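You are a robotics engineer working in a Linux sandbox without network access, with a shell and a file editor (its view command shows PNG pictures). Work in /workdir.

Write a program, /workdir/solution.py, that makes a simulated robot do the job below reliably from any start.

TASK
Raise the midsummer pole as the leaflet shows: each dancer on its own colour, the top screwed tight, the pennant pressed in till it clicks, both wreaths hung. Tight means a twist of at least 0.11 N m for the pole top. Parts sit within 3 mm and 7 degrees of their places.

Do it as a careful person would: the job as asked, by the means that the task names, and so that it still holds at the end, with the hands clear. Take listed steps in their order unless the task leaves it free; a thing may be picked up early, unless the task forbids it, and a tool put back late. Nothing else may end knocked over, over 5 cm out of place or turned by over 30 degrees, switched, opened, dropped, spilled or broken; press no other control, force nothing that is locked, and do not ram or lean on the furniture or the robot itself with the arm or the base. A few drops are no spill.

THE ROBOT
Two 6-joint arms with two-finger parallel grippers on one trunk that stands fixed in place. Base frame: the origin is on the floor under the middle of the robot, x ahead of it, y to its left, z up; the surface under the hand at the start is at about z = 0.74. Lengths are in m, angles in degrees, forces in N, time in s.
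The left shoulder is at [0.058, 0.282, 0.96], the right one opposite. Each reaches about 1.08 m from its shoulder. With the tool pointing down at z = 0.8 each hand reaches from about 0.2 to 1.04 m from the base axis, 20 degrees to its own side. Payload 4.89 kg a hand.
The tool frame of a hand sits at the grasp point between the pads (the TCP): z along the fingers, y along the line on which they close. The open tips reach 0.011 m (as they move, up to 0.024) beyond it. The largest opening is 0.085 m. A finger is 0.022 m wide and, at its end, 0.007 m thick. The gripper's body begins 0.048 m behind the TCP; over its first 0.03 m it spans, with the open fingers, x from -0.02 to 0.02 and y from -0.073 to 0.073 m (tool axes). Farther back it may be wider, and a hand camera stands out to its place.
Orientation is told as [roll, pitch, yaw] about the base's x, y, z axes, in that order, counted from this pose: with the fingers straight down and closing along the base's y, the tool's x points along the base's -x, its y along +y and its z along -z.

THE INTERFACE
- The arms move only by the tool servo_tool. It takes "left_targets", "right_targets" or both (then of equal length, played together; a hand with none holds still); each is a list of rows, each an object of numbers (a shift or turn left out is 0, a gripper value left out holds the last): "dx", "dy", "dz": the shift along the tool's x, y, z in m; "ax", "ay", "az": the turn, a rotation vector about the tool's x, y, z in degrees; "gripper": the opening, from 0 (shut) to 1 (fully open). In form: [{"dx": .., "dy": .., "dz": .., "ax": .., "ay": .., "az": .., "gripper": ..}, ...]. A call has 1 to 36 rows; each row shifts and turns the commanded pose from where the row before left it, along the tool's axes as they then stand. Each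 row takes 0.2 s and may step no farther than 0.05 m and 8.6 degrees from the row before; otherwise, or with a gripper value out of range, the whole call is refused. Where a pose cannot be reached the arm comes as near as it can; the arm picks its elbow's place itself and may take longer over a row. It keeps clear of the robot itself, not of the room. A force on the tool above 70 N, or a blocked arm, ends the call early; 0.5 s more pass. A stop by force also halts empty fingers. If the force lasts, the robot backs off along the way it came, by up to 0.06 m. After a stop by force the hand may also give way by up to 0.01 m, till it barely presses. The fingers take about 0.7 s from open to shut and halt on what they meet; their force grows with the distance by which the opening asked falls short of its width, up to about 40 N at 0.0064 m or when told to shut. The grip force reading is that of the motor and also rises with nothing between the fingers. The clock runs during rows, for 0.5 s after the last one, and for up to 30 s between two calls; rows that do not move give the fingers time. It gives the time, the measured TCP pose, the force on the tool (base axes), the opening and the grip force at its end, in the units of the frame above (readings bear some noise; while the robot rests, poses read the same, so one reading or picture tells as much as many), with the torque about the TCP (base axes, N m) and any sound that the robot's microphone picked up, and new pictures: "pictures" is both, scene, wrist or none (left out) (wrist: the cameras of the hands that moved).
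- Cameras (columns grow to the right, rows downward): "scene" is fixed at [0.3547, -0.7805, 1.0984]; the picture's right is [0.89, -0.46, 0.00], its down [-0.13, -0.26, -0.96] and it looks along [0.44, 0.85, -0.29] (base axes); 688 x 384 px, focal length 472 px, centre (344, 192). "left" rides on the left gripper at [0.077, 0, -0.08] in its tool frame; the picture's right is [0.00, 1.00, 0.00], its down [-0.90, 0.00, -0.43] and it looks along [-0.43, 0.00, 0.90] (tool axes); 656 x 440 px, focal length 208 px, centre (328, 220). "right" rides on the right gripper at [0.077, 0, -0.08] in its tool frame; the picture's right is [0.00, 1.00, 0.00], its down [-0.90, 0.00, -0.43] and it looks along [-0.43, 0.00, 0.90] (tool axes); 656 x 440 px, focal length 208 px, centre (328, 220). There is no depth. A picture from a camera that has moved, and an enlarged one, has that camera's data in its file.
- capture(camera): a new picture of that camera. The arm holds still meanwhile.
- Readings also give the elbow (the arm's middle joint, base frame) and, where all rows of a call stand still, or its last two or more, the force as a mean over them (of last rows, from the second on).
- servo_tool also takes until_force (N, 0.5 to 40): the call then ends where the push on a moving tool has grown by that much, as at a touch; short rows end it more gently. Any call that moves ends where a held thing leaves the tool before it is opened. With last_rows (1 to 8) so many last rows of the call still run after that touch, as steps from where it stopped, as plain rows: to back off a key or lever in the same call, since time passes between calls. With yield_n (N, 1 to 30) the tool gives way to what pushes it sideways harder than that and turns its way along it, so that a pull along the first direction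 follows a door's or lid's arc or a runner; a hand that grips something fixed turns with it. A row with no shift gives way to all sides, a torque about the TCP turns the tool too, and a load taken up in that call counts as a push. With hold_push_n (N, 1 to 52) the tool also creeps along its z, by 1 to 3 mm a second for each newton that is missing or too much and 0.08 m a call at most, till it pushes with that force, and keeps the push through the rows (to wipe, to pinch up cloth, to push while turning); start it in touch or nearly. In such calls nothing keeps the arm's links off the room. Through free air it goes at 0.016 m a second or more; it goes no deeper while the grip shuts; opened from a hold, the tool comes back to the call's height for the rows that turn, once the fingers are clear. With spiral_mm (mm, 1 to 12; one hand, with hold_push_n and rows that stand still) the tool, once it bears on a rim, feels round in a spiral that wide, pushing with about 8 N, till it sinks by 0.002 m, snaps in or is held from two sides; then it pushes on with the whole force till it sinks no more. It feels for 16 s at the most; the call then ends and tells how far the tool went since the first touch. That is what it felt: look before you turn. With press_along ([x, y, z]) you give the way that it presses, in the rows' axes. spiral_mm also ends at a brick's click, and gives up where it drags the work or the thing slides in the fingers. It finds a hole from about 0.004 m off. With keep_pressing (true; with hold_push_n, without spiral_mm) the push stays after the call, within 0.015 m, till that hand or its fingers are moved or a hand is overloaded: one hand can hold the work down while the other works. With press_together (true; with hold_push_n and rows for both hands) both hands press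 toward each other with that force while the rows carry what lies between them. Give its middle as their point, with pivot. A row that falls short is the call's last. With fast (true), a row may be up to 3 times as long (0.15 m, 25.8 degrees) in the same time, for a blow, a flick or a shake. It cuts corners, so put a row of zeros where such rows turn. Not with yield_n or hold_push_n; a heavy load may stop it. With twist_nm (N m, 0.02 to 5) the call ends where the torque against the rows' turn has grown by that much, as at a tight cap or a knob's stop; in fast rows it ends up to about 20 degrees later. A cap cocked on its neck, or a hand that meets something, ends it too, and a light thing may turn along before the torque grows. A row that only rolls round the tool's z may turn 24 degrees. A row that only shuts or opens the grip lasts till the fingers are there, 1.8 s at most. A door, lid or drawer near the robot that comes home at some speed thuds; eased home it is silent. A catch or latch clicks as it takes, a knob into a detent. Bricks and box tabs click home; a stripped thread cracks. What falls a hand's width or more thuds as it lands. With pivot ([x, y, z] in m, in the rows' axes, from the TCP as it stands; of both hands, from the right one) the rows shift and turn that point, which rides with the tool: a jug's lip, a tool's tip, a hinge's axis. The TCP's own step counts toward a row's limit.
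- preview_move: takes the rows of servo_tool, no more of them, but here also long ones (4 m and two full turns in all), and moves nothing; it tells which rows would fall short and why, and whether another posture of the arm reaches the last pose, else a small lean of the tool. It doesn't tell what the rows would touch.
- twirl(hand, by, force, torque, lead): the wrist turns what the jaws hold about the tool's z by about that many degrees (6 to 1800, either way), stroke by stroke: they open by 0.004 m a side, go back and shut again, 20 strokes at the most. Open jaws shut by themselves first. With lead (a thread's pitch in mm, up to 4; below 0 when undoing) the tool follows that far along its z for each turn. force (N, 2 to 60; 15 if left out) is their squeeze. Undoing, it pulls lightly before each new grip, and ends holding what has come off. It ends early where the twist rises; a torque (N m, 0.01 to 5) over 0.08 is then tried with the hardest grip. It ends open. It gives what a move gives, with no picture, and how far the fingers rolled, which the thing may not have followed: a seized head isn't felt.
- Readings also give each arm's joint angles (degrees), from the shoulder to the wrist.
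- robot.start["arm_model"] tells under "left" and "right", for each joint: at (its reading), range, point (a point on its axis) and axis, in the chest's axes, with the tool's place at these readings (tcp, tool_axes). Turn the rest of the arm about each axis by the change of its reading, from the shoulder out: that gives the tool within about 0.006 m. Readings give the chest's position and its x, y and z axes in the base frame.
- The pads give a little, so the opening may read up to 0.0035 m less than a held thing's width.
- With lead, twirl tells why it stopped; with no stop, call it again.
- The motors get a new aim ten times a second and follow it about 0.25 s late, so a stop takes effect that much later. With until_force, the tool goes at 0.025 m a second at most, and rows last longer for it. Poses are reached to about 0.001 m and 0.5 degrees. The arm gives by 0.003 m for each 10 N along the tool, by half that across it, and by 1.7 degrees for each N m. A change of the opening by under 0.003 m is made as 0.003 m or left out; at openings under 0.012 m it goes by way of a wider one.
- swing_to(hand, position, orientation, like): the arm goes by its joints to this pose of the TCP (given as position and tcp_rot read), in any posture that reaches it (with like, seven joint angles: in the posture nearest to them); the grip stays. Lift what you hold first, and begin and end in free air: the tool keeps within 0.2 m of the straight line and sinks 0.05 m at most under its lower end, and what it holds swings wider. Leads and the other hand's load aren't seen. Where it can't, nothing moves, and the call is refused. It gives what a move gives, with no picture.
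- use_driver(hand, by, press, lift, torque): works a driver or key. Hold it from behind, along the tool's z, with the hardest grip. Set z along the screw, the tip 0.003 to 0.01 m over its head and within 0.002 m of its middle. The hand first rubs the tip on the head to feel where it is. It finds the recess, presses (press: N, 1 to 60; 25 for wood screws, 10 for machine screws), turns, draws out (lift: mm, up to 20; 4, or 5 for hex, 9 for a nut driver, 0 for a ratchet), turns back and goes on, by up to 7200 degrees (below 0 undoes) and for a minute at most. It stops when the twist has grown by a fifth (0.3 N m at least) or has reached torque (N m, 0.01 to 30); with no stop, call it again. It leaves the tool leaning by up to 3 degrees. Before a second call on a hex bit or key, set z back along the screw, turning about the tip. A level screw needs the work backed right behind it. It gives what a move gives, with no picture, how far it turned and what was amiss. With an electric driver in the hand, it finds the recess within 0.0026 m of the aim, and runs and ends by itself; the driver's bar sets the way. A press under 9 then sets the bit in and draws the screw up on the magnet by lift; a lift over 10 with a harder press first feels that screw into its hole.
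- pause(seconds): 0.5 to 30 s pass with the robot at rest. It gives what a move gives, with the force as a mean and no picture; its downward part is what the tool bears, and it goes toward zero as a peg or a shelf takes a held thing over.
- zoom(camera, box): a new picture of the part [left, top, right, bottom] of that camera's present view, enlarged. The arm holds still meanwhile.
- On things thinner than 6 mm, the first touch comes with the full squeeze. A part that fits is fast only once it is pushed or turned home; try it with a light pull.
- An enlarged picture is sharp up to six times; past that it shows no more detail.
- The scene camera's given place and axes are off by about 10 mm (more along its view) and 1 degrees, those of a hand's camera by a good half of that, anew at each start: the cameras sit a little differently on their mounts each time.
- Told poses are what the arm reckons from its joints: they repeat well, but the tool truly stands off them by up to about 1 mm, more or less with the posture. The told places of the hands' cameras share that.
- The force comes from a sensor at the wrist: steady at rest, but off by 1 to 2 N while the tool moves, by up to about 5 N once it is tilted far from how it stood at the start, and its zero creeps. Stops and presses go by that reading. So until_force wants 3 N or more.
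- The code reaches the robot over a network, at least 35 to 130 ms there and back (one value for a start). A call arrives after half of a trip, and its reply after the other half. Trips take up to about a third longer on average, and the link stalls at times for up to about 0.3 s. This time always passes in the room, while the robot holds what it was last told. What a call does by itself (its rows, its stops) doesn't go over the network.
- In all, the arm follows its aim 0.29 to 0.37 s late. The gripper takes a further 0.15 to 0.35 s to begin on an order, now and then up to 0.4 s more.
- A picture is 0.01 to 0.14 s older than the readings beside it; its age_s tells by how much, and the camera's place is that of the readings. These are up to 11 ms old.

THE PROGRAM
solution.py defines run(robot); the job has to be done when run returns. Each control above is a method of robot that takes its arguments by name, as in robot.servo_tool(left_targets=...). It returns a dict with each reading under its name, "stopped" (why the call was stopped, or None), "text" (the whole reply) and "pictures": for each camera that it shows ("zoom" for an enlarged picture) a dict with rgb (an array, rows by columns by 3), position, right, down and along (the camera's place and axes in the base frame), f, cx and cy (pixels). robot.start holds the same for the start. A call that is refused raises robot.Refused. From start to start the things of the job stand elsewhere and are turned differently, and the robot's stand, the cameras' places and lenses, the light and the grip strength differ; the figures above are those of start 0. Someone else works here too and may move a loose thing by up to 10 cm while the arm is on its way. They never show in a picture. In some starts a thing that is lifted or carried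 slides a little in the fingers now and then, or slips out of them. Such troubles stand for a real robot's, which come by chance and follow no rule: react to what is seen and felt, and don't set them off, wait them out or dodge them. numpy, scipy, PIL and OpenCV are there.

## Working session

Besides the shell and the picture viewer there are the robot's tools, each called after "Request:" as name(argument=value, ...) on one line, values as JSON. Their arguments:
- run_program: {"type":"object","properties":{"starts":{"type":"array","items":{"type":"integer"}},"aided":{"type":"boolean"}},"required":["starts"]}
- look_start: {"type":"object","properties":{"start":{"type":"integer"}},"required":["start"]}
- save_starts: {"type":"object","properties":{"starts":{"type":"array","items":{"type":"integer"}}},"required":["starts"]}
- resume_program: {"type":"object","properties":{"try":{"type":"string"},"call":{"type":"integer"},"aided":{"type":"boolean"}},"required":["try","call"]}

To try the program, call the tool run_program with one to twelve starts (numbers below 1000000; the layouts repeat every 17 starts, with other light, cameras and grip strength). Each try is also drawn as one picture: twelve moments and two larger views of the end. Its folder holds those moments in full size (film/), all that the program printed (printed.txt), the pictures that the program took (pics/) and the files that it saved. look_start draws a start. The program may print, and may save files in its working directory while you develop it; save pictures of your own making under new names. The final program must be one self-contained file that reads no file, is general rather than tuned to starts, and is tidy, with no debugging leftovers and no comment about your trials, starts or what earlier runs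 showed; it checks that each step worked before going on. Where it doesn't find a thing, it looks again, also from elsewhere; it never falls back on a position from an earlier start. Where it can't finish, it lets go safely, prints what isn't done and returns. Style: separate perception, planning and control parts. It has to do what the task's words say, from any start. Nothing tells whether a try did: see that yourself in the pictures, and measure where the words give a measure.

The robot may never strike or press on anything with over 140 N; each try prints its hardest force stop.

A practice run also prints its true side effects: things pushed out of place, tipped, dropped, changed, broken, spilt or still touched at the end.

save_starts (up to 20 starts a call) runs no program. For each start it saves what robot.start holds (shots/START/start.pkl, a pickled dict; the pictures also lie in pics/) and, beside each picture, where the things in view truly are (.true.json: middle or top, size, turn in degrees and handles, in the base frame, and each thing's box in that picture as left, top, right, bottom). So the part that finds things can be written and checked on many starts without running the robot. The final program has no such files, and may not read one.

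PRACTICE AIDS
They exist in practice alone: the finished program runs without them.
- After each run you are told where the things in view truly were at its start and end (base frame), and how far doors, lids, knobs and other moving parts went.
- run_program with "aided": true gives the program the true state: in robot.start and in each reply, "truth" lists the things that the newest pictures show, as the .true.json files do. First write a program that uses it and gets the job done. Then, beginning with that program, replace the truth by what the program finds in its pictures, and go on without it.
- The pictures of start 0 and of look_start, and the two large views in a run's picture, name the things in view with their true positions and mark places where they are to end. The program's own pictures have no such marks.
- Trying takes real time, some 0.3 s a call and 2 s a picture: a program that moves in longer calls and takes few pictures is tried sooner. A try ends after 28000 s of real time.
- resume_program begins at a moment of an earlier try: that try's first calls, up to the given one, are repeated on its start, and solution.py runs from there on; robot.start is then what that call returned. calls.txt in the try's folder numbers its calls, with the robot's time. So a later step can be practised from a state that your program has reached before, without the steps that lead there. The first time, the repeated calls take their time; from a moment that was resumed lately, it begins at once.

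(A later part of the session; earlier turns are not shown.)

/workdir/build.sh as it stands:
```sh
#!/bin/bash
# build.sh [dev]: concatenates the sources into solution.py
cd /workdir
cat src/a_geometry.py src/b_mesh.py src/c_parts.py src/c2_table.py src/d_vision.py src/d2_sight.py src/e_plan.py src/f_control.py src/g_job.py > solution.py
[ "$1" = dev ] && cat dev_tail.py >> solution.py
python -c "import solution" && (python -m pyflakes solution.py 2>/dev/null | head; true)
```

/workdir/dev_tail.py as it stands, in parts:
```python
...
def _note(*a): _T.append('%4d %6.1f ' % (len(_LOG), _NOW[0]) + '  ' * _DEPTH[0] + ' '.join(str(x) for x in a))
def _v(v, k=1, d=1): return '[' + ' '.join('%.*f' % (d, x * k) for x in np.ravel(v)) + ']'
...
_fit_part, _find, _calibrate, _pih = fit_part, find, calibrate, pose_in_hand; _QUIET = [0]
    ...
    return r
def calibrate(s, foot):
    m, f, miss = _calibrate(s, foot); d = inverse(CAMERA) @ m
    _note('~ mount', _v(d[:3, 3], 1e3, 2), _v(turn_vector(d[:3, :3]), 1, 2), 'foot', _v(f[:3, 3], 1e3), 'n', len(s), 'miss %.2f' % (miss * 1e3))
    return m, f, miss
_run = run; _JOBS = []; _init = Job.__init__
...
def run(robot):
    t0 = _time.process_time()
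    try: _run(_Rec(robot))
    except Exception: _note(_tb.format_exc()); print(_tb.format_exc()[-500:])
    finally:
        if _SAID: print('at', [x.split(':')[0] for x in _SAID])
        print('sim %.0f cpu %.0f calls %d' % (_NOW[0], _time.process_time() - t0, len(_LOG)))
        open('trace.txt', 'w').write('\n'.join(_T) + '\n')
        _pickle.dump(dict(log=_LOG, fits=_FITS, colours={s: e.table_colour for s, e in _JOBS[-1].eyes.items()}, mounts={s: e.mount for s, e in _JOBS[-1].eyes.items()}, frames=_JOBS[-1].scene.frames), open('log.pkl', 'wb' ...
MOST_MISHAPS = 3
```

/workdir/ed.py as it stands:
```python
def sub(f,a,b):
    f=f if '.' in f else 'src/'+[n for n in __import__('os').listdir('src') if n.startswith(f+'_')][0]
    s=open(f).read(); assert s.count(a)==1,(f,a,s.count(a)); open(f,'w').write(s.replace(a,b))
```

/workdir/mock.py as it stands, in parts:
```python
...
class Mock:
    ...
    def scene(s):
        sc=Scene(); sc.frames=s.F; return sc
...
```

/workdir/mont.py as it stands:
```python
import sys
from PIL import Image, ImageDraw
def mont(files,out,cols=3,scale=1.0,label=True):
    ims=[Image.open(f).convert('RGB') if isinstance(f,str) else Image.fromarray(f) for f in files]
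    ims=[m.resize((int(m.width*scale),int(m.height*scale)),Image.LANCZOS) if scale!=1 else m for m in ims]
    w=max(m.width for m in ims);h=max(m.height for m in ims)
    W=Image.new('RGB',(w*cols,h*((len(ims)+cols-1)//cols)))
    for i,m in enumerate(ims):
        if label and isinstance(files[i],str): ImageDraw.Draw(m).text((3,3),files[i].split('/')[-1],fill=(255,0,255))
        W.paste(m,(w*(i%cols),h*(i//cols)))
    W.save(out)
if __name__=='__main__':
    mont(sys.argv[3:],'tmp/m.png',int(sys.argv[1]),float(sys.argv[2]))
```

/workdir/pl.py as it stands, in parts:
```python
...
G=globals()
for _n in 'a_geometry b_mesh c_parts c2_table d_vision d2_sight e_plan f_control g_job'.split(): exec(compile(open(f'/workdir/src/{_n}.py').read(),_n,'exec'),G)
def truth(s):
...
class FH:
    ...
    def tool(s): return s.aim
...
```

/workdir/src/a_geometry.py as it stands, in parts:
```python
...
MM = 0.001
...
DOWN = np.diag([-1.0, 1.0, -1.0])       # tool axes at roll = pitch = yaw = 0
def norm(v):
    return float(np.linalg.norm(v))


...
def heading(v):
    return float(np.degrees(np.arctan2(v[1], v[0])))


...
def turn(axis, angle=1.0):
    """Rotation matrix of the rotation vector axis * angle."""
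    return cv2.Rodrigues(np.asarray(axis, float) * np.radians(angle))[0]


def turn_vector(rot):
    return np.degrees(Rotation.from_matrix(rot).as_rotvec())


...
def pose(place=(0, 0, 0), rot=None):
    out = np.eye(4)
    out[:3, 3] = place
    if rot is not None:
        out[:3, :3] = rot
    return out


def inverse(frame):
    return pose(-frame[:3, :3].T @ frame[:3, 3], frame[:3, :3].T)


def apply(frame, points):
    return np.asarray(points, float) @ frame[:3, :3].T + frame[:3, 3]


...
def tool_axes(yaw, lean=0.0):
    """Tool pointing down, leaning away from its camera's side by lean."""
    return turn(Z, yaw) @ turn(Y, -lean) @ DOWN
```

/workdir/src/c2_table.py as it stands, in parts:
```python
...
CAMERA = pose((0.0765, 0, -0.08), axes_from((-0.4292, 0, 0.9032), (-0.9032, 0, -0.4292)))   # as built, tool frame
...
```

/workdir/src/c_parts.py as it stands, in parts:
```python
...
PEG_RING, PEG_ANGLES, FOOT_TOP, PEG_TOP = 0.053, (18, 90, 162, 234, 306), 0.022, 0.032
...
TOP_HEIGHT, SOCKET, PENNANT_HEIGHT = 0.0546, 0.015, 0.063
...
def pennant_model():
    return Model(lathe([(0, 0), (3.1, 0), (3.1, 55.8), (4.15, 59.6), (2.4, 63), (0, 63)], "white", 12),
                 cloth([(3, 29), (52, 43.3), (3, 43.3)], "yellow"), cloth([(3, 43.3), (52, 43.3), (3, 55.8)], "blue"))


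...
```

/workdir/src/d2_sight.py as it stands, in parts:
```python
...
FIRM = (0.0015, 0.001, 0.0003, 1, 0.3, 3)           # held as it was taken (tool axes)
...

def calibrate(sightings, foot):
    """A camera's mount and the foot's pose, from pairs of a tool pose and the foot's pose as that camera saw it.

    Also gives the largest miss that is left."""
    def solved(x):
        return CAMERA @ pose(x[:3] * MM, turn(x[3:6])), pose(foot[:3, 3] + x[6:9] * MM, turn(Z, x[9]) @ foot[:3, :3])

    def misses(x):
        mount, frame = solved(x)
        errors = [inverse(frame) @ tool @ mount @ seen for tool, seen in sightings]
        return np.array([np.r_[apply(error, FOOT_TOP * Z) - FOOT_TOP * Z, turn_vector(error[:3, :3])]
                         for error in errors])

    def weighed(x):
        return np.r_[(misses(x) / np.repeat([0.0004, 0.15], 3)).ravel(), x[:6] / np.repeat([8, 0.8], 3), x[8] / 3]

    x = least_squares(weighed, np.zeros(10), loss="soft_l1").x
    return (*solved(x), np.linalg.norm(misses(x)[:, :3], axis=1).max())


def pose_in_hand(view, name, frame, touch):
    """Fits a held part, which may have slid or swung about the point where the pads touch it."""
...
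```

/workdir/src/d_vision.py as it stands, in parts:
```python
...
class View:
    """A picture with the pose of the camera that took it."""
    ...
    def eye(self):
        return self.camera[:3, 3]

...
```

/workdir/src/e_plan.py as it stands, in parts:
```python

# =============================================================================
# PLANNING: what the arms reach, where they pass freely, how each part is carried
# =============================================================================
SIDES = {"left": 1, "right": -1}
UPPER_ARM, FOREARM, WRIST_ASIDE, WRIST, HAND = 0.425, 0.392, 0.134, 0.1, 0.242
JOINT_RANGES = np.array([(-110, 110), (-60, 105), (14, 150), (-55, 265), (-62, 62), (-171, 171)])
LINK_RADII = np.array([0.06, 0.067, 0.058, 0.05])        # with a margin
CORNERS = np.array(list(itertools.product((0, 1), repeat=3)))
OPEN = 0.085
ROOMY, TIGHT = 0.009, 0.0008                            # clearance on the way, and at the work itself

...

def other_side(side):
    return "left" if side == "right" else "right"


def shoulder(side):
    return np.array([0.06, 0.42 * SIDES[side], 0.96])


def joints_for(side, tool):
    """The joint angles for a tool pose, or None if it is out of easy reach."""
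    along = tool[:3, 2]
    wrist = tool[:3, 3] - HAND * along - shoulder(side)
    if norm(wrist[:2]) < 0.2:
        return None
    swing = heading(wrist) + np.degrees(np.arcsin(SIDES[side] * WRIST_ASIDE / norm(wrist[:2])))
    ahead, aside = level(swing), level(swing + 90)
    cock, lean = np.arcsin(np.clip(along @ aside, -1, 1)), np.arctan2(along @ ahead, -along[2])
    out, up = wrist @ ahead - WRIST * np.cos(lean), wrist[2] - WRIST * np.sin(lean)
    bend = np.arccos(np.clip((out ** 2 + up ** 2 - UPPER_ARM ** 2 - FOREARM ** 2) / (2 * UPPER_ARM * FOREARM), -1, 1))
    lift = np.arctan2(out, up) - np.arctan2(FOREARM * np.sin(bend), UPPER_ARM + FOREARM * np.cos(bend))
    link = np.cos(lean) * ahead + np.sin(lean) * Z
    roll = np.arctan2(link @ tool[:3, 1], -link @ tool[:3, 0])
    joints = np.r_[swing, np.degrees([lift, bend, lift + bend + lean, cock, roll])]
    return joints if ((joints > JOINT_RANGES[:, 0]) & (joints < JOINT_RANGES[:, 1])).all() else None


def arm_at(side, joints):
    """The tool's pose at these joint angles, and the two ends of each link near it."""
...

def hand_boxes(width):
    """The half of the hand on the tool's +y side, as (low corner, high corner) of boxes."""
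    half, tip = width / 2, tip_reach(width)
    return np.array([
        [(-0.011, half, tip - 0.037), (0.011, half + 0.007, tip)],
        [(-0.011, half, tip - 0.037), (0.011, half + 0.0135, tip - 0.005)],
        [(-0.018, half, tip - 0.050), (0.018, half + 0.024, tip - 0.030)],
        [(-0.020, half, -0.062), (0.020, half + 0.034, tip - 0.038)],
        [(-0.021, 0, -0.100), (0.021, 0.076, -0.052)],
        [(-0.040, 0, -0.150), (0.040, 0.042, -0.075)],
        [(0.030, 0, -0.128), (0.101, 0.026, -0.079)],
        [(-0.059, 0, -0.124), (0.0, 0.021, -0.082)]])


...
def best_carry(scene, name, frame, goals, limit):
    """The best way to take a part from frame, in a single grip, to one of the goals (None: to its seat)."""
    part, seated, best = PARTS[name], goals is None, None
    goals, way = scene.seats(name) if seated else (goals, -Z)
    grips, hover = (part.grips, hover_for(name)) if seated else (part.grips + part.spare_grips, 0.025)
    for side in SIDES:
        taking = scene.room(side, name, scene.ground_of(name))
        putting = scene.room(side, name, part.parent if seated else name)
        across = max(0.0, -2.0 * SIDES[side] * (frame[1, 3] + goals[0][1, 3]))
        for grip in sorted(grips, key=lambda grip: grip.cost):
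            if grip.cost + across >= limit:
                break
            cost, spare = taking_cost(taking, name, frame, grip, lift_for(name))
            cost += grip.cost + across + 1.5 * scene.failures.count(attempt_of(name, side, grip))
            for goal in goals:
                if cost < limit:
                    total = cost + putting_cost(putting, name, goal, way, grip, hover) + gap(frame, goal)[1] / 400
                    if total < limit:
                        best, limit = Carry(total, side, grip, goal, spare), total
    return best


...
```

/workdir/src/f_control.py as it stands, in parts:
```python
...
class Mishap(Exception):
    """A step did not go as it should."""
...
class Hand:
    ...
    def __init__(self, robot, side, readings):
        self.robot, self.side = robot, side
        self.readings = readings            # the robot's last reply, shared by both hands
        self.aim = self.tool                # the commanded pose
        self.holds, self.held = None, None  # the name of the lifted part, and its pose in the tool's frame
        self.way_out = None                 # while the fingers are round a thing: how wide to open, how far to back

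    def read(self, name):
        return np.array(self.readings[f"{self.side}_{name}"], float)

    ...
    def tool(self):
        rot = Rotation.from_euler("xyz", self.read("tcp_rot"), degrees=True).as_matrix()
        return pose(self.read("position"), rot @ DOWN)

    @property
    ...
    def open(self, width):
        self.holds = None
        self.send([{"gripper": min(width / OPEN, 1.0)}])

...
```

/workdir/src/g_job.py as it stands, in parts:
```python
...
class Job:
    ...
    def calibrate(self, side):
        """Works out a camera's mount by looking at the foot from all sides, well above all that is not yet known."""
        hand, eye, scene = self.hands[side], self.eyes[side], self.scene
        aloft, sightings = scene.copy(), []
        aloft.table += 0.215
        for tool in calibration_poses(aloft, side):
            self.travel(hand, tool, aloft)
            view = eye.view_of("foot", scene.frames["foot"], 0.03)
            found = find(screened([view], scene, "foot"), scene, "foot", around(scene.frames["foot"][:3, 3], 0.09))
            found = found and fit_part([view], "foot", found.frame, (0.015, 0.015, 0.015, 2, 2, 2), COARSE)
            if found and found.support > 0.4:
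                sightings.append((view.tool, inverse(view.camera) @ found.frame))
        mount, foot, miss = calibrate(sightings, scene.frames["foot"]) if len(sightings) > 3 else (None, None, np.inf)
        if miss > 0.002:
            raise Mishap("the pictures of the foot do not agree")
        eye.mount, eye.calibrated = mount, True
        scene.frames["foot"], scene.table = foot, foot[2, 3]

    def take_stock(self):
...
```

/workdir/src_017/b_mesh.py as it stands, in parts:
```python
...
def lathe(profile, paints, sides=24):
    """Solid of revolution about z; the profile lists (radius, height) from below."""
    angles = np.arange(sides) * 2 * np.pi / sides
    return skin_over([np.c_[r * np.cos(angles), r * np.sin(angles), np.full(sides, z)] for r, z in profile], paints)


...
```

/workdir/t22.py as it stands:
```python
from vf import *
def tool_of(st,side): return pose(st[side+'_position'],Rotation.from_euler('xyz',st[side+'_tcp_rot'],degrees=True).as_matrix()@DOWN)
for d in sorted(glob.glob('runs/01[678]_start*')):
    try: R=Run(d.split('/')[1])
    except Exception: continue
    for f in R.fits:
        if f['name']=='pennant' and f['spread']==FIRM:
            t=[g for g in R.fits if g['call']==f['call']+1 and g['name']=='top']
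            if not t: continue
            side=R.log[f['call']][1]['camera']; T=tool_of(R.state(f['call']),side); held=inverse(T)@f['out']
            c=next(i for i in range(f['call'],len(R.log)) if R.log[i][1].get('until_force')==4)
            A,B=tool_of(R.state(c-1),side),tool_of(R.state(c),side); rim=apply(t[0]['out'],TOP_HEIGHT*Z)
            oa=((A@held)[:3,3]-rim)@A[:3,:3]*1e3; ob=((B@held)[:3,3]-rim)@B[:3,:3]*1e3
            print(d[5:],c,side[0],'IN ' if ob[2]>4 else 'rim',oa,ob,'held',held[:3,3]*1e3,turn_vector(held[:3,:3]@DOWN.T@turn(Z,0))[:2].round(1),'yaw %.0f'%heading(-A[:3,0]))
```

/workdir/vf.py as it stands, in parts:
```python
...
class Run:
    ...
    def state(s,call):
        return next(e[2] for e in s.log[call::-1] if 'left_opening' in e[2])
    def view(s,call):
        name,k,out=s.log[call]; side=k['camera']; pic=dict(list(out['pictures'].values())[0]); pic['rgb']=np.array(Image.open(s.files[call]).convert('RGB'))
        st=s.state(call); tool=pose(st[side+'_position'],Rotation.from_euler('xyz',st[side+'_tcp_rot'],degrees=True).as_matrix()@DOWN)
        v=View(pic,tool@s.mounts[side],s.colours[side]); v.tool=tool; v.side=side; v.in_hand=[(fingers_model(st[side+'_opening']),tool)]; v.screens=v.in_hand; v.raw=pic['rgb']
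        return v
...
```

```bash
cd /workdir; cp -r src src_018; export OMP_NUM_THREADS=1 OPENBLAS_NUM_THREADS=1; python t21c.py
```

```text
017_start0 l miss 0.60 rot 0.32 cost 9 [-1.98  6.4   4.68 -0.49  0.35  0.07] -1.1 [ 0.    0.13 -0.01  0.08  0.04]
017_start0 r miss 0.44 rot 0.14 cost 3 [ 0.1  -1.26  4.2   0.37  0.2   0.14] -0.5 [ 0.    0.1  -0.01  0.09  0.02]
017_start2 l miss 0.38 rot 0.09 cost 3 [ 2.16 -0.88  8.4  -0.38  0.25  0.38] -0.3 [-0.    0.07 -0.07  0.08 -0.01]
017_start2 r miss 0.42 rot 0.09 cost 3 [ 4.05 -4.55 -2.25 -0.37 -0.44  0.18] -0.6 [ 0.    0.04  0.08  0.07 -0.  ]
017_start4 l miss 0.29 rot 0.12 cost 2 [ 1.82  2.95  4.44 -0.14 -0.27  0.04] -0.5 [ 0.    0.04  0.02  0.05 -0.02]
017_start4 r miss 0.34 rot 0.09 cost 2 [-0.99 -2.61 -0.13  0.38  0.46  0.2 ] -0.4 [ 0.    0.04  0.01 -0.02 -0.07]
017_start6 l miss 0.28 rot 0.13 cost 3 [ 3.74 -3.35 -2.74  0.32 -0.77 -0.4 ] -1.1 [-0.    0.16 -0.12 -0.03  0.05]
017_start6 r miss 0.32 rot 0.13 cost 3 [-1.02  1.5  -7.41 -0.09  0.29 -0.84] 0.0 [ 0.    0.02 -0.03  0.03  0.03]
018_start19 l miss 0.35 rot 0.16 cost 3 [-0.09 -1.4   0.79 -0.15 -0.22 -0.17] -0.4 [-0.    0.07 -0.01  0.03 -0.01]
018_start19 r miss 0.38 rot 0.12 cost 3 [ 8.77 -5.96 -8.17 -0.16  0.25  0.08] -0.4 [ 0.    0.02  0.03  0.01 -0.06]
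018_start24 l miss 0.30 rot 0.08 cost 2 [ 5.34 -0.55 -0.11  0.21 -0.27 -0.16] -0.4 [0.   0.12 0.03 0.03 0.05]
018_start24 r miss 0.47 rot 0.10 cost 5 [ 1.78  1.1  14.55 -0.44  0.18  0.13] 0.0 [-0.    0.01 -0.02  0.   -0.02]
018_start25 l miss 0.38 rot 0.14 cost 5 [-0.02  1.3  11.52  0.18  0.58 -0.54] -0.4 [-0.    0.04  0.15  0.41  0.49]
018_start27 l miss 0.33 rot 0.11 cost 3 [ 1.7  -1.39 -5.53  0.29  0.09 -0.13] -0.9 [-0.    0.07 -0.1   0.04  0.11]
018_start27 r miss 0.23 rot 0.15 cost 4 [-8.38 -3.95 -8.64  0.2  -0.1   0.59] -0.6 [-0.    0.06  0.02  0.06 -0.03]
018_start28 l miss 0.32 rot 0.13 cost 2 [ 1.18 -0.01  0.82  0.05  0.43 -0.28] -0.1 [-0.    0.05 -0.07 -0.    0.  ]
018_start28 r miss 0.38 rot 0.10 cost 5 [ 0.51 -1.29 17.9  -0.44  0.01 -0.34] -0.4 [ 0.    0.08 -0.06  0.   -0.04]
018_start29 l miss 0.28 rot 0.14 cost 2 [ 0.99  1.85  5.11 -0.15  0.29 -0.03] -0.0 [-0.    0.05 -0.02  0.01 -0.03]
018_start29 r miss 0.27 rot 0.09 cost 3 [-8.69  6.83 -6.59  0.16 -0.37  0.24] -0.6 [-0.    0.07  0.    0.06 -0.01]
018_start31 l miss 0.19 rot 0.14 cost 3 [-1.63  3.96  8.59  0.32  0.65  0.15] -0.3 [ 0.    0.14 -0.    0.03 -0.17]
018_start31 r miss 0.35 rot 0.11 cost 2 [ 0.58 -0.35  2.12 -0.25 -0.27  0.47] 0.0 [-0.    0.04 -0.02  0.04 -0.  ]
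018_start33 l miss 0.32 rot 0.11 cost 2 [-0.54 -1.19 -5.06  0.2   0.16  0.3 ] -1.1 [-0.    0.12 -0.01  0.04  0.03]
018_start33 r miss 0.50 rot 0.10 cost 3 [ 5.47  0.17  4.92  0.12 -0.3   0.48] -0.8 [0.   0.06 0.05 0.11 0.  ]
```

```bash
cd /workdir; export OMP_NUM_THREADS=1 OPENBLAS_NUM_THREADS=1; grep -h "mount" runs/01[78]*/trace.txt | cut -c1-120; python t22.py
```

```text
  29   76.6     ~ mount [-2.08 6.45 4.68] [-0.48 0.33 0.23] foot [788.2 43.2 740.2] n 7 miss 1.01
  46  136.4     ~ mount [0.08 -1.11 4.07] [0.38 0.20 0.18] foot [788.0 42.7 740.4] n 7 miss 0.74
 437 1022.3       !! ['stopped in row 19 (left hand): the torque grew by the amount asked; the commanded pose is now the
  31   78.6     ~ mount [2.11 -0.89 8.24] [-0.41 0.27 0.37] foot [880.0 103.5 739.8] n 7 miss 0.62
  47  135.9     ~ mount [4.08 -4.57 -2.10] [-0.35 -0.46 0.26] foot [880.6 103.6 740.3] n 7 miss 0.61
  30   79.0     ~ mount [1.83 2.90 4.35] [-0.15 -0.28 0.05] foot [900.6 -35.7 740.2] n 7 miss 0.40
  46  135.7     ~ mount [-0.94 -2.65 0.02] [0.39 0.45 0.14] foot [900.3 -35.5 740.3] n 7 miss 0.55
 344  762.6       !! ['stopped in row 22 (right hand): the torque grew by the amount asked; the commanded pose is now th
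  31   78.4     ~ mount [3.88 -3.23 -2.58] [0.34 -0.80 -0.32] foot [903.7 15.7 740.2] n 7 miss 0.44
  49  136.7     ~ mount [-1.02 1.44 -7.52] [-0.11 0.30 -0.84] foot [903.3 15.2 740.0] n 7 miss 0.43
 301  652.3       !! ['stopped in row 22 (left hand): the torque grew by the amount asked; the commanded pose is now the
  31   77.1     ~ mount [-0.08 -1.27 0.87] [-0.13 -0.25 -0.08] foot [880.8 103.8 740.4] n 7 miss 0.39
  48  134.6     ~ mount [8.84 -5.98 -8.06] [-0.15 0.20 0.21] foot [880.8 104.3 740.1] n 7 miss 0.58
 419  879.2       !! ['stopped in row 19 (left hand): the torque grew by the amount asked; the commanded pose is now the
  31   78.0     ~ mount [5.37 -0.46 0.18] [0.25 -0.29 -0.05] foot [882.6 54.8 741.4] n 7 miss 0.38
  47  134.8     ~ mount [1.78 1.10 14.49] [-0.45 0.16 0.18] foot [882.2 55.2 740.1] n 7 miss 0.54
 424  874.1       !! ['stopped in row 20 (left hand): the torque grew by the amount asked; the commanded pose is now the
  31   76.7     ~ mount [-0.95 2.30 10.42] [0.29 0.70 -0.05] foot [732.3 -7.1 742.0] n 7 miss 4.57
  60  157.0     ~ mount [-1.03 2.26 10.44] [0.27 0.73 -0.04] foot [732.4 -7.0 741.8] n 7 miss 4.33
  97  247.8     ~ mount [-0.93 2.25 10.71] [0.30 0.66 0.01] foot [732.5 -7.2 741.6] n 7 miss 4.46
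  31   76.5     ~ mount [1.68 -1.32 -5.82] [0.28 0.10 -0.02] foot [859.1 4.9 739.3] n 7 miss 1.18
  47  132.8     ~ mount [-8.34 -3.89 -8.65] [0.21 -0.12 0.58] foot [859.5 4.9 740.2] n 7 miss 0.40
 401  878.0       !! ['stopped in row 23 (right hand): the torque grew by the amount asked; the commanded pose is now th
  31   76.6     ~ mount [1.14 -0.15 0.78] [0.02 0.44 -0.28] foot [789.7 82.1 739.9] n 7 miss 0.38
  47  132.8     ~ mount [0.59 -1.28 17.95] [-0.45 0.01 -0.46] foot [790.4 82.2 740.1] n 7 miss 0.40
 437  907.0       !! ['stopped in row 20 (left hand): the torque grew by the amount asked; the commanded pose is now the
  33   79.5     ~ mount [0.98 1.69 5.12] [-0.18 0.31 -0.12] foot [877.6 49.9 740.4] n 7 miss 0.28
  48  135.7     ~ mount [-8.70 6.84 -6.63] [0.15 -0.34 0.13] foot [877.5 49.7 740.3] n 7 miss 0.31
 423  907.5       !! ['stopped in row 23 (right hand): the torque grew by the amount asked; the commanded pose is now th
  31   77.4     ~ mount [-1.79 3.74 8.81] [0.28 0.70 -0.08] foot [845.3 -110.0 741.2] n 7 miss 1.29
  48  136.8     ~ mount [0.57 -0.30 1.95] [-0.26 -0.26 0.45] foot [844.3 -110.0 740.3] n 7 miss 0.39
 397  868.9       !! ['stopped in row 20 (right hand): the torque grew by the amount asked; the commanded pose is now th
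  33   77.9     ~ mount [-0.50 -1.18 -4.95] [0.21 0.13 0.39] foot [829.8 -128.4 740.5] n 7 miss 0.55
  48  135.3     ~ mount [5.49 0.13 4.91] [0.11 -0.29 0.39] foot [829.6 -128.4 740.1] n 7 miss 0.60
 449  932.9       !! ['stopped in row 18 (left hand): the torque grew by the amount asked; the commanded pose is now the
016_start0 1045 r rim [-1.05 -0.   -3.87] [-0.15 -0.05 -2.81] held [ 4.87  0.04 42.16] [ 0.2 14.3] yaw -6
016_start0 1053 r rim [ 0.04 -0.11 -3.01] [ 0.21  0.13 -0.01] held [-4.59 -0.61 46.03] [0.4 0.7] yaw -4
016_start0 1064 r IN  [ 0.56 -0.27 -3.21] [ 1.44 -0.35  5.14] held [-0.25  0.04 45.05] [-0.1  5.2] yaw -3
016_start0 1075 r rim [-1.02  0.22 -2.6 ] [-0.95  0.32 -2.31] held [ 4.45  0.1  42.62] [ 0. 13.] yaw -2
016_start0 1086 r rim [-1.    0.45 -2.34] [-0.41  0.44  1.32] held [ 1.6  -0.1  46.94] [0.3 5.8] yaw -2
016_start0 1098 r rim [-0.31 -1.23 -3.07] [ 0.18 -1.06  1.21] held [ 1.68 -0.03 46.92] [0.3 5.8] yaw -2
016_start0 1145 r rim [-0.84 -0.31 -2.57] [ 0.31 -0.11  1.16] held [14.23  0.12 47.6 ] [-0.3 14.8] yaw -6
016_start0 1156 r rim [-1.03  0.27 -2.72] [ 0.36 -0.56  1.15] held [14.25  0.1  47.61] [-0.3 14.8] yaw -6
016_start0 1166 r rim [ 0.37 -0.06 -3.  ] [1.55 0.13 0.93] held [14.22  0.09 47.62] [-0.2 14.8] yaw -6
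016_start0 1177 r rim [-1.43 -0.54 -2.31] [-0.3  -0.74  1.43] held [14.21  0.09 47.61] [-0.2 14.8] yaw -6
016_start0 1188 r rim [-0.67  0.94 -2.42] [0.37 1.02 1.33] held [14.19  0.09 47.61] [-0.2 14.8] yaw -6
016_start0 1199 r rim [-0.45 -1.63 -2.61] [ 0.76 -1.55  1.41] held [14.21  0.08 47.59] [-0.2 14.8] yaw -6
016_start2 685 r IN  [ 0.21  0.19 -3.86] [-0.05 -0.03  9.45] held [-0.78 -0.08 47.62] [-0.4  0. ] yaw 85
016_start2 696 r IN  [-0.3  -0.34 -2.99] [-0.39 -0.1  10.21] held [-1.95  0.08 47.58] [-0.1  0. ] yaw 82
016_start2 705 r IN  [ 0.83  0.14 -2.85] [ 1.03 -0.3   4.04] held [-4.15 -0.09 50.82] [-0.5  3.4] yaw 82
016_start2 716 r IN  [-1.68 -0.31 -3.04] [-1.14 -0.57  4.34] held [-4.14 -0.06 50.81] [-0.6  3.4] yaw 82
016_start2 727 r rim [ 0.46  1.08 -2.7 ] [0.7  0.94 3.88] held [-4.16 -0.04 50.79] [-0.5  3.4] yaw 82
016_start2 738 r rim [-0.55 -1.34 -3.49] [-0.21 -1.36  3.91] held [-4.17  0.04 50.79] [-0.6  3.4] yaw 82
016_start2 789 r IN  [-0.35 -0.59 -3.03] [ 3.5  -0.27 11.55] held [ 4.51  0.16 42.27] [-0.5 15. ] yaw 85
016_start6 629 r IN  [-0.55  0.45 -2.25] [-0.49  0.21  9.95] held [ 1.12  0.02 47.16] [0.4 0. ] yaw 9
016_start6 638 r IN  [ 0.29 -0.05 -2.63] [0.06 0.08 7.87] held [ 1.92 -0.01 43.69] [-0.1 -0.4] yaw 8
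016_start6 650 r rim [ 0.97 -0.43 -2.56] [ 1.08 -0.6  -0.45] held [ 1.29  0.05 43.66] [-0.3 -0.4] yaw 5
016_start6 663 r IN  [-1.24 -0.22 -2.56] [-1.13  0.17  9.14] held [ 1.33  0.   43.63] [-0.4 -0.3] yaw 4
016_start6 675 r rim [-1.36  0.38 -3.71] [0.12 0.59 1.52] held [ 4.12 -0.03 38.98] [-1.1 14.1] yaw 5
016_start6 686 r rim [-0.15 -0.88 -2.34] [-0.04 -0.72  0.26] held [-3.7   0.28 41.99] [-0.5 -0.2] yaw 5
017_start0 474 r rim [ 0.1   0.45 -2.48] [ 0.07  0.63 -0.28] held [-0.73 -0.16 46.99] [-0.  -0.2] yaw 91
017_start0 486 r rim [ 1.    0.66 -3.2 ] [ 0.77  0.35 -0.21] held [-0.52 -0.2  46.96] [ 0.  -0.3] yaw 90
017_start0 497 r rim [ 1.18  0.73 -2.66] [ 0.56  0.31 -0.07] held [-0.52 -0.22 46.89] [ 0.  -0.5] yaw 90
017_start0 505 r IN  [-0.65  0.23 -2.92] [-0.47  0.26  9.08] held [-0.44 -0.17 46.85] [-0.1 -0.5] yaw 90
017_start4 376 r IN  [-0.05  0.17 -3.04] [-0.23 -0.11  9.06] held [-0.41  0.11 46.84] [-0.  -0.1] yaw 90
017_start6 340 r IN  [-0.21  0.02 -2.93] [-0.09  0.12  9.27] held [ 0.07  0.07 46.83] [-0.1  0.2] yaw 81
018_start19 455 r rim [ 0.31  0.28 -2.72] [0.58 0.29 0.19] held [-0.88 -0.23 46.82] [ 0.1 -0.3] yaw 91
018_start19 466 r IN  [-0.69 -0.15 -3.82] [-0.94 -0.22  9.88] held [-0.36 -0.23 46.83] [ 0.1 -0.3] yaw 91
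018_start24 460 r rim [ 1.14  0.1  -3.24] [ 1.05  0.11 -0.25] held [ 0.1  -0.07 46.32] [0.  0.1] yaw -89
018_start24 471 r IN  [-0.25  0.75 -3.47] [0.71 0.59 8.8 ] held [ 1.1  -0.11 45.67] [0.  1.9] yaw -89
018_start27 435 r IN  [ 0.49 -0.58 -2.71] [0.24 0.18 8.48] held [-0.38  0.17 46.81] [-0.3  0.3] yaw 86
018_start29 457 r rim [-0.1   0.43 -2.42] [ 0.42  0.94 -0.22] held [-0.3  -0.02 46.54] [-0.2  0.1] yaw 90
018_start29 469 r IN  [-1.02 -0.1  -2.89] [-0.94  0.19  9.81] held [ 0.05  0.05 46.55] [-0.3  0.1] yaw 91
018_start31 430 r IN  [-0.47 -0.1  -3.43] [-0.11 -0.31  9.37] held [-0.25 -0.06 46.76] [ 0.  -0.1] yaw -92
018_start33 487 r rim [ 0.52  0.08 -3.27] [0.52 0.09 0.03] held [-0.31 -0.14 47.56] [ 0.1 -0.2] yaw -89
018_start33 495 r IN  [-0.32 -0.16 -3.11] [-0.51 -0.26 12.99] held [-9.08 -1.21 63.17] [ 0.9 -0.6] yaw -89
```

```bash
cd /workdir; python - <<'EOF'
from ed import sub
s=open('src/e_plan.py').read()
a=s.index('def other_side'); b=s.index('def hand_boxes')
kin=s[a:b]
s=s[:a]+s[b:]
s=s.replace('''SIDES = {"left": 1, "right": -1}
UPPER_ARM, FOREARM, WRIST_ASIDE, WRIST, HAND = 0.425, 0.392, 0.134, 0.1, 0.242
JOINT_RANGES = np.array([(-110, 110), (-60, 105), (14, 150), (-55, 265), (-62, 62), (-171, 171)])
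''','')
open('src/e_plan.py','w').write(s)
kin=kin.replace('''def joints_for(side, tool):
    """The joint angles for a tool pose, or None if it is out of easy reach."""
    along = tool[:3, 2]
    wrist = tool[:3, 3] - HAND * along - shoulder(side)
    if norm(wrist[:2]) < 0.2:
        return None
    swing = heading(wrist) + np.degrees(np.arcsin(SIDES[side] * WRIST_ASIDE / norm(wrist[:2])))
''','''def nearest_joints(side, tool):
    """The joint angles that come nearest to a tool pose, with the elbow up."""
    along = tool[:3, 2]
    wrist = tool[:3, 3] - HAND * along - shoulder(side)
    swing = heading(wrist) + np.degrees(np.arcsin(SIDES[side] * WRIST_ASIDE / max(norm(wrist[:2]), WRIST_ASIDE)))
''').replace('''    joints = np.r_[swing, np.degrees([lift, bend, lift + bend + lean, cock, roll])]
    return joints if''','''    return np.r_[swing, np.degrees([lift, bend, lift + bend + lean, cock, roll])]


def joints_for(side, tool):
    """The joint angles for a tool pose, or None if it is out of easy reach."""
    if norm((tool[:3, 3] - HAND * tool[:3, 2] - shoulder(side))[:2]) < 0.2:
        return None
    joints = nearest_joints(side, tool)
    return joints if''')
open('src/a2_arm.py','w').write('''
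# =============================================================================
# KINEMATICS of the arms
# =============================================================================
SIDES = {"left": 1, "right": -1}
UPPER_ARM, FOREARM, WRIST_ASIDE, WRIST, HAND = 0.425, 0.392, 0.134, 0.1, 0.242
JOINT_RANGES = np.array([(-110, 110), (-60, 105), (14, 150), (-55, 265), (-62, 62), (-171, 171)])


'''+kin+'''def corrected(side, tool, errors):
    """Where the tool stands that is told to be at that pose, if the joints' readings have these errors."""
    joints = nearest_joints(side, tool)
    return tool @ inverse(arm_at(side, joints)[0]) @ arm_at(side, joints + errors)[0]

''')
sub('d2','''def calibrate(sightings, foot):
    """A camera's mount and the foot's pose, from pairs of a tool pose and the foot's pose as that camera saw it.

    Also gives the largest miss that is left."""
    def solved(x):
        return CAMERA @ pose(x[:3] * MM, turn(x[3:6])), pose(foot[:3, 3] + x[6:9] * MM, turn(Z, x[9]) @ foot[:3, :3])

    def misses(x):
        mount, frame = solved(x)
        errors = [inverse(frame) @ tool @ mount @ seen for tool, seen in sightings]
        return np.array([np.r_[apply(error, FOOT_TOP * Z) - FOOT_TOP * Z, turn_vector(error[:3, :3])]
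                         for error in errors])

    def weighed(x):
        return np.r_[(misses(x) / np.repeat([0.0004, 0.15], 3)).ravel(), x[:6] / np.repeat([8, 0.8], 3), x[8] / 3]

    x = least_squares(weighed, np.zeros(10), loss="soft_l1").x
    return (*solved(x), np.linalg.norm(misses(x)[:, :3], axis=1).max())
''','''def calibrate(side, sightings, foot, height_spread):
    """A camera's mount, the errors of its arm's joints, and the foot's pose; None if the sightings do not agree.

    Each sighting is a told pose of the tool, and the foot's pose as the camera saw it from there."""
    def solved(x):
        frame = pose(foot[:3, 3] + x[10:13] * MM, turn(Z, x[13]) @ foot[:3, :3])
        return CAMERA @ pose(x[:3] * MM, turn(x[3:6])), np.r_[0, x[6:10], 0], frame

    def misses(x):
        mount, errors, frame = solved(x)
        offsets = [inverse(frame) @ corrected(side, tool, errors) @ mount @ seen for tool, seen in sightings]
        return np.array([np.r_[apply(offset, FOOT_TOP * Z) - FOOT_TOP * Z, turn_vector(offset[:3, :3])]
                         for offset in offsets])

    def weighed(x):
        spreads = np.repeat([8, 0.8, 0.3], [3, 3, 4])
        return np.r_[(misses(x) / np.repeat([0.0004, 0.15], 3)).ravel(), x[:10] / spreads, x[12] * MM / height_spread]

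    sightings = list(sightings)
    while len(sightings) > 4:
        x = least_squares(weighed, np.zeros(14), loss="soft_l1").x
        distances = np.linalg.norm(misses(x)[:, :3], axis=1)
        if distances.max() < 0.0015:
            return solved(x)
        del sightings[np.argmax(distances)]
    return None
''')
sub('f','''        self.aim = self.tool                # the commanded pose
''','''        self.errors = np.zeros(6)           # of the joints' readings
        self.aim = self.tool                # the commanded pose
''')
sub('f','''        return pose(self.read("position"), rot @ DOWN)
''','''        return corrected(self.side, pose(self.read("position"), rot @ DOWN), self.errors)
''')
sub('g','''        mount, foot, miss = calibrate(sightings, scene.frames["foot"]) if len(sightings) > 3 else (None, None, np.inf)
        if miss > 0.002:
            raise Mishap("the pictures of the foot do not agree")
        eye.mount, eye.calibrated = mount, True
        scene.frames["foot"], scene.table = foot, foot[2, 3]
''','''        height_spread = 0.0002 if self.eyes[other_side(side)].calibrated else 0.003
        solved = calibrate(side, sightings, scene.frames["foot"], height_spread)
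        if solved is None:
            raise Mishap("the pictures of the foot do not agree")
        eye.mount, hand.errors, scene.frames["foot"] = solved
        eye.calibrated, hand.aim = True, corrected(side, hand.aim, hand.errors)
        scene.table = scene.frames["foot"][2, 3]
''')
sub('g','''            for side in SIDES:
                if "foot" in scene.frames and not self.eyes[side].calibrated:
                    self.calibrate(side)
            scene.frames.clear()
            for view in near + wide:
                view.camera = view.tool @ self.eyes[view.side].mount
''','''            for side in SIDES:
                if "foot" in scene.frames and not self.eyes[side].calibrated:
                    self.calibrate(side)
                    for view in (view for view in near + wide if view.side == side):
                        view.camera = corrected(side, view.tool, self.hands[side].errors) @ self.eyes[side].mount
            scene.frames.clear()
''')
sub('c','''lathe([(0, 0), (3.1, 0), (3.1, 55.8),''','''lathe([(0, 0), (2.3, 0), (3.1, 0.8), (3.1, 55.8),''')
for f in ('build.sh','vf.py','pl.py'):
    s=open(f).read()
    s=s.replace('src/a_geometry.py src/b_mesh.py','src/a_geometry.py src/a2_arm.py src/b_mesh.py').replace("'a_geometry b_mesh","'a_geometry a2_arm b_mesh")
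    open(f,'w').write(s)
sub('dev_tail.py','''def calibrate(s, foot):
    m, f, miss = _calibrate(s, foot); d = inverse(CAMERA) @ m
    _note('~ mount', _v(d[:3, 3], 1e3, 2), _v(turn_vector(d[:3, :3]), 1, 2), 'foot', _v(f[:3, 3], 1e3), 'n', len(s), 'miss %.2f' % (miss * 1e3))
    return m, f, miss''','''def calibrate(side, s, foot, h):
    r = _calibrate(side, s, foot, h)
    if r:
        m, e, f = r; d = inverse(CAMERA) @ m
        _note('~ mount', _v(d[:3, 3], 1e3, 2), _v(turn_vector(d[:3, :3]), 1, 2), 'foot', _v(f[:3, 3], 1e3), 'n', len(s), 'joints', _v(e[1:5], 1, 2))
    return r''')
sub('dev_tail.py',"frames=_JOBS[-1].scene.frames)","errors={s: h.errors for s, h in _JOBS[-1].hands.items()}, frames=_JOBS[-1].scene.frames)")
sub('vf.py',"        v=View(pic,tool@s.mounts","        if hasattr(s,'errors'): tool=corrected(side,tool,s.errors[side])\n        v=View(pic,tool@s.mounts")
EOF
cat > t26.py <<'EOF'
from vf import *
import time
def sight(R,side):
    return [(f['tool'], inverse(f['camera'])@f['out']) for f in R.fits if f['name']=='foot' and f['spread'][0]==0.015 and R.log[f['call']][1]['camera']==side][:7]
for d in sorted(glob.glob('runs/01[78]_start*')):
    R=Run(d.split('/')[1]); foot=None
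    for side in SIDES:
        s=sight(R,side)
        if not s: continue
        f0=s[0][0]@CAMERA@s[0][1]; t=time.time()
        r=calibrate(side,s,pose((f0[0,3],f0[1,3],.74),turn(Z,heading(f0[:3,0]))) if foot is None else foot,.003 if foot is None else .0002)
        m,e,foot=r; dd=inverse(CAMERA)@m
        T=pose((.76,0,.85),tool_axes(0)); T2=pose((.76,0,.9),tool_axes(0,90))
        print(d[5:],side[0],dd[:3,3]*1e3,turn_vector(dd[:3,:3]),e[1:5],foot[:3,3]*1e3,(corrected(side,T,e)-T)[:3,3]*1e3,(corrected(side,T2,e)-T2)[:3,3]*1e3,'%.1f'%(time.time()-t))
EOF
export OMP_NUM_THREADS=1 OPENBLAS_NUM_THREADS=1; python t26.py
```

```text
017_start0 l [-1.99  6.21  4.56] [-0.53  0.35  0.08] [ 0.14 -0.01  0.07  0.05] [788.45  43.59 738.81] [ 0.19  0.17 -1.7 ] [-0.2   0.34 -1.6 ] 0.9
017_start0 r [ 0.09 -1.31  4.3 ] [0.37 0.21 0.14] [ 0.14 -0.    0.12  0.01] [788.41  42.9  738.84] [ 0.22  0.12 -1.77] [-0.29 -0.14 -1.58] 0.6
017_start2 l [ 2.16 -0.9   8.42] [-0.38  0.25  0.38] [ 0.06 -0.07  0.08 -0.01] [880.93 103.24 739.76] [ 0.58 -0.26 -0.19] [ 0.05 -0.06 -0.1 ] 0.9
017_start2 r [ 4.05 -4.55 -2.25] [-0.36 -0.44  0.18] [0.02 0.05 0.04 0.  ] [880.29 103.49 739.75] [-0.21 -0.08 -0.64] [-0.26 -0.15 -0.53] 0.5
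017_start4 l [1.82 2.94 4.42] [-0.14 -0.27  0.04] [ 0.03  0.02  0.04 -0.02] [900.57 -35.89 739.62] [-0.03 -0.08 -0.54] [-0.16  0.01 -0.45] 0.5
017_start4 r [-0.99 -2.61 -0.12] [0.39 0.46 0.2 ] [ 0.03  0.01 -0.02 -0.07] [900.07 -36.13 739.61] [-0.08 -0.33 -0.57] [-0.03 -0.3  -0.6 ] 0.5
017_start6 l [ 3.77 -3.34 -2.72] [ 0.32 -0.78 -0.4 ] [ 0.14 -0.1  -0.03  0.05] [904.08  16.13 739.04] [ 0.35  0.1  -1.23] [ 0.26  0.07 -1.38] 0.8
017_start6 r [-1.02  1.42 -7.29] [-0.1   0.29 -0.85] [ 0.08 -0.01  0.08  0.03] [903.71  15.53 739.06] [ 0.2   0.2  -0.88] [-0.17  0.02 -0.75] 0.5
018_start19 l [-0.13 -1.45  0.78] [-0.16 -0.21 -0.17] [ 0.07 -0.01  0.03 -0.01] [880.84 103.7  739.59] [ 0.02 -0.06 -0.91] [-0.07 -0.01 -0.88] 0.6
018_start19 r [ 8.76 -5.97 -8.18] [-0.16  0.25  0.08] [ 0.02  0.03  0.01 -0.06] [880.72 103.75 739.59] [-0.06 -0.3  -0.46] [-0.12 -0.32 -0.42] 0.8
018_start24 l [ 5.34 -0.55 -0.09] [ 0.21 -0.27 -0.15] [0.11 0.03 0.02 0.04] [882.13  55.34 739.69] [-0.24  0.3  -1.8 ] [-0.24  0.33 -1.75] 0.7
018_start24 r [ 1.76  1.08 14.58] [-0.45  0.18  0.12] [ 0.03 -0.01  0.02 -0.02] [882.35  55.04 739.7 ] [ 0.11 -0.06 -0.33] [-0.03 -0.11 -0.3 ] 1.0
018_start25 l [-0.03  1.33 11.52] [ 0.18  0.58 -0.54] [0.04 0.14 0.4  0.49] [735.36  -3.93 739.67] [ 1.39  1.67 -1.01] [-1.12  2.71 -0.16] 0.8
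018_start27 l [ 1.7  -1.39 -5.54] [ 0.29  0.09 -0.13] [ 0.07 -0.1   0.04  0.11] [860.28   5.51 739.15] [ 0.8   0.18 -0.07] [ 0.21  0.35 -0.08] 1.2
018_start27 r [-8.4  -3.96 -8.62] [ 0.2  -0.1   0.59] [ 0.07  0.02  0.07 -0.03] [859.66   4.75 739.16] [ 0.09 -0.11 -1.05] [-0.24 -0.27 -0.91] 1.0
018_start28 l [ 1.17 -0.02  0.81] [ 0.05  0.43 -0.28] [ 0.05 -0.06  0.    0.  ] [790.09  82.03 739.87] [ 0.3  -0.12 -0.18] [ 0.18 -0.1  -0.24] 0.6
018_start28 r [ 0.51 -1.27 17.89] [-0.44  0.   -0.34] [ 0.06 -0.06 -0.01 -0.04] [790.75  81.99 739.86] [ 0.3  -0.08 -0.38] [ 0.17 -0.09 -0.46] 1.0
018_start29 l [0.98 1.82 5.1 ] [-0.16  0.3  -0.03] [ 0.05 -0.01  0.01 -0.03] [877.6   49.67 739.95] [ 0.   -0.13 -0.57] [-0.01 -0.11 -0.57] 0.9
018_start29 r [-8.68  6.87 -6.64] [ 0.16 -0.37  0.25] [ 0.03 -0.    0.03 -0.01] [877.66  49.64 739.93] [ 0.11 -0.01 -0.4 ] [-0.06 -0.08 -0.35] 0.9
018_start31 l [-1.61  3.94  8.61] [0.31 0.65 0.15] [ 0.13 -0.    0.02 -0.17] [ 844.37 -111.25  739.72] [-0.41 -0.62 -1.79] [-0.16 -0.63 -1.78] 1.0
018_start31 r [ 0.59 -0.38  2.19] [-0.25 -0.26  0.47] [ 0.06 -0.01  0.06 -0.01] [ 844.8  -110.    739.74] [ 0.22  0.05 -0.59] [-0.09 -0.09 -0.5 ] 0.8
018_start33 l [-0.54 -1.18 -5.06] [0.2  0.15 0.31] [ 0.11 -0.01  0.03  0.03] [ 829.78 -128.06  739.06] [ 0.02  0.13 -1.45] [-0.12  0.2  -1.42] 0.7
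018_start33 r [5.46 0.15 4.98] [ 0.12 -0.3   0.48] [0.08 0.04 0.1  0.  ] [ 829.64 -128.34  739.07] [ 0.03  0.03 -1.22] [-0.35 -0.19 -1.02] 0.9
```

```bash
cd /workdir; cat > t27.py <<'EOF'
from vf import *
def tool_of(st,side): return pose(st[side+'_position'],Rotation.from_euler('xyz',st[side+'_tcp_rot'],degrees=True).as_matrix()@DOWN)
for d in sorted(glob.glob('runs/01[78]_start*')):
    try: R=Run(d.split('/')[1])
    except Exception: continue
    first=None
    for f in R.fits:
        if f['name']=='pennant' and f['spread']==FIRM:
            v=R.view(f['call']); T=v.tool
            if first is None: first=inverse(T)@f['frame']; touch=apply(inverse(f['frame']),f['pivot']); now=first
            g=pose_in_hand(v,'pennant',T@now,touch); now=held=inverse(T)@g.frame
            t=[q for q in R.fits if q['call']==f['call']+1 and q['name']=='top']
            s=''
            if t:
                side=v.side
                c=next(i for i in range(f['call'],len(R.log)) if R.log[i][1].get('until_force')==4)
                A,B=tool_of(R.state(c-1),side),tool_of(R.state(c),side); rim=apply(t[0]['out'],TOP_HEIGHT*Z)
                oa=((A@held)[:3,3]-rim)@A[:3,:3]*1e3; ob=((B@held)[:3,3]-rim)@B[:3,:3]*1e3
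                s=('IN ' if ob[2]>4 else 'rim',oa,ob)
            print(d[5:],f['call'],'sup %.2f'%g.support,'d',(held-first)[:3,3]*1e3,'old',(inverse(T)@f['out']-first)[:3,3]*1e3,*s)
EOF
export OMP_NUM_THREADS=1 OPENBLAS_NUM_THREADS=1; python t27.py
```

```text
017_start0 465 sup 0.93 d [-0.42 -0.27 -0.05] old [-0.87 -0.28 -0.01]
017_start0 468 sup 0.92 d [-0.49 -0.25 -0.06] old [-1.18 -0.23 -0.12] rim [ 0.79  0.43 -2.42] [ 0.76  0.61 -0.22]
017_start0 479 sup 0.92 d [-0.51 -0.28 -0.09] old [-0.97 -0.27 -0.16] rim [ 1.46  0.65 -3.14] [ 1.23  0.33 -0.14]
017_start0 491 sup 0.92 d [-0.52 -0.29 -0.12] old [-0.97 -0.29 -0.22] rim [ 1.63  0.73 -2.56] [1.02 0.31 0.04]
017_start0 502 sup 0.90 d [-0.54 -0.24 -0.14] old [-0.89 -0.24 -0.26] IN  [-0.3   0.22 -2.79] [-0.12  0.25  9.21]
017_start4 369 sup 1.00 d [-0.29  0.23 -0.1 ] old [-0.72  0.24  0.03]
017_start4 372 sup 1.00 d [-0.21  0.25 -0.16] old [-0.74  0.26  0.09] IN  [ 0.48  0.16 -3.29] [ 0.3  -0.12  8.81]
017_start6 331 sup 1.00 d [-0.19 -0.21 -0.01] old [-0.62 -0.21 -0.03]
017_start6 334 sup 1.00 d [-0.27 -0.2  -0.02] old [-0.7  -0.19 -0.05] IN  [ 0.22  0.01 -2.9 ] [0.35 0.11 9.3 ]
018_start19 446 sup 0.94 d [-0.03 -0.03 -0.  ] old [-0.51 -0.09 -0.01]
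018_start19 449 sup 1.00 d [-0.08 -0.04 -0.01] old [-0.57 -0.1  -0.01] rim [ 0.8   0.33 -2.72] [1.07 0.35 0.19]
018_start19 460 sup 0.82 d [ 0.45 -0.05  0.  ] old [-0.05 -0.1  -0.  ] IN  [-0.2  -0.1  -3.81] [-0.45 -0.16  9.88]
018_start24 451 sup 0.98 d [-0.15  0.24 -0.11] old [-0.57  0.24  0.03]
018_start24 454 sup 0.98 d [-0.22  0.25 -0.15] old [-0.69  0.24  0.08] rim [ 1.61  0.11 -3.48] [ 1.52  0.12 -0.48]
018_start24 465 sup 0.84 d [ 0.48  0.21 -0.1 ] old [ 0.31  0.21 -0.57] IN  [-0.08  0.76 -3.01] [0.88 0.6  9.27]
018_start27 426 sup 1.00 d [ 0.11  0.18 -0.  ] old [-0.35  0.22 -0.01]
018_start27 429 sup 1.00 d [ 0.02  0.18 -0.01] old [-0.45  0.24 -0.01] IN  [ 0.97 -0.64 -2.71] [0.71 0.13 8.49]
018_start29 448 sup 1.00 d [ 1.98 -0.17 -4.57] old [-0.65  0.17 -0.01]
018_start29 451 sup 1.00 d [ 2.08 -0.16 -4.57] old [-0.6   0.22 -0.01] rim [ 2.58  0.05 -6.98] [ 3.1   0.56 -4.79]
018_start29 463 sup 1.00 d [0.18 0.25 0.17] old [-0.25  0.29 -0.  ] IN  [-0.59 -0.15 -2.72] [-0.51  0.15  9.98]
018_start31 421 sup 0.97 d [-0.01 -0.07 -0.05] old [-0.44 -0.08 -0.04]
018_start31 424 sup 0.97 d [-0.   -0.11 -0.14] old [-0.37 -0.09 -0.04] IN  [-0.09 -0.12 -3.54] [ 0.26 -0.33  9.26]
018_start33 477 sup 0.94 d [ 0.05 -0.03 -0.  ] old [-0.39 -0.07  0.  ]
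018_start33 480 sup 0.94 d [ 0.08 -0.06 -0.  ] old [-0.38 -0.09  0.  ] rim [ 0.98  0.11 -3.28] [0.98 0.12 0.02]
018_start33 492 sup 0.49 d [-8.49 -1.09 15.31] old [-9.15 -1.16 15.61] IN  [ 0.34 -0.1  -3.4 ] [ 0.15 -0.19 12.7 ]
```

```bash
cd /workdir; export OMP_NUM_THREADS=1 OPENBLAS_NUM_THREADS=1; python vf.py 018_start29 449 018_start33 493 018_start19 450 018_start24 466
```

```text
(no output)
```

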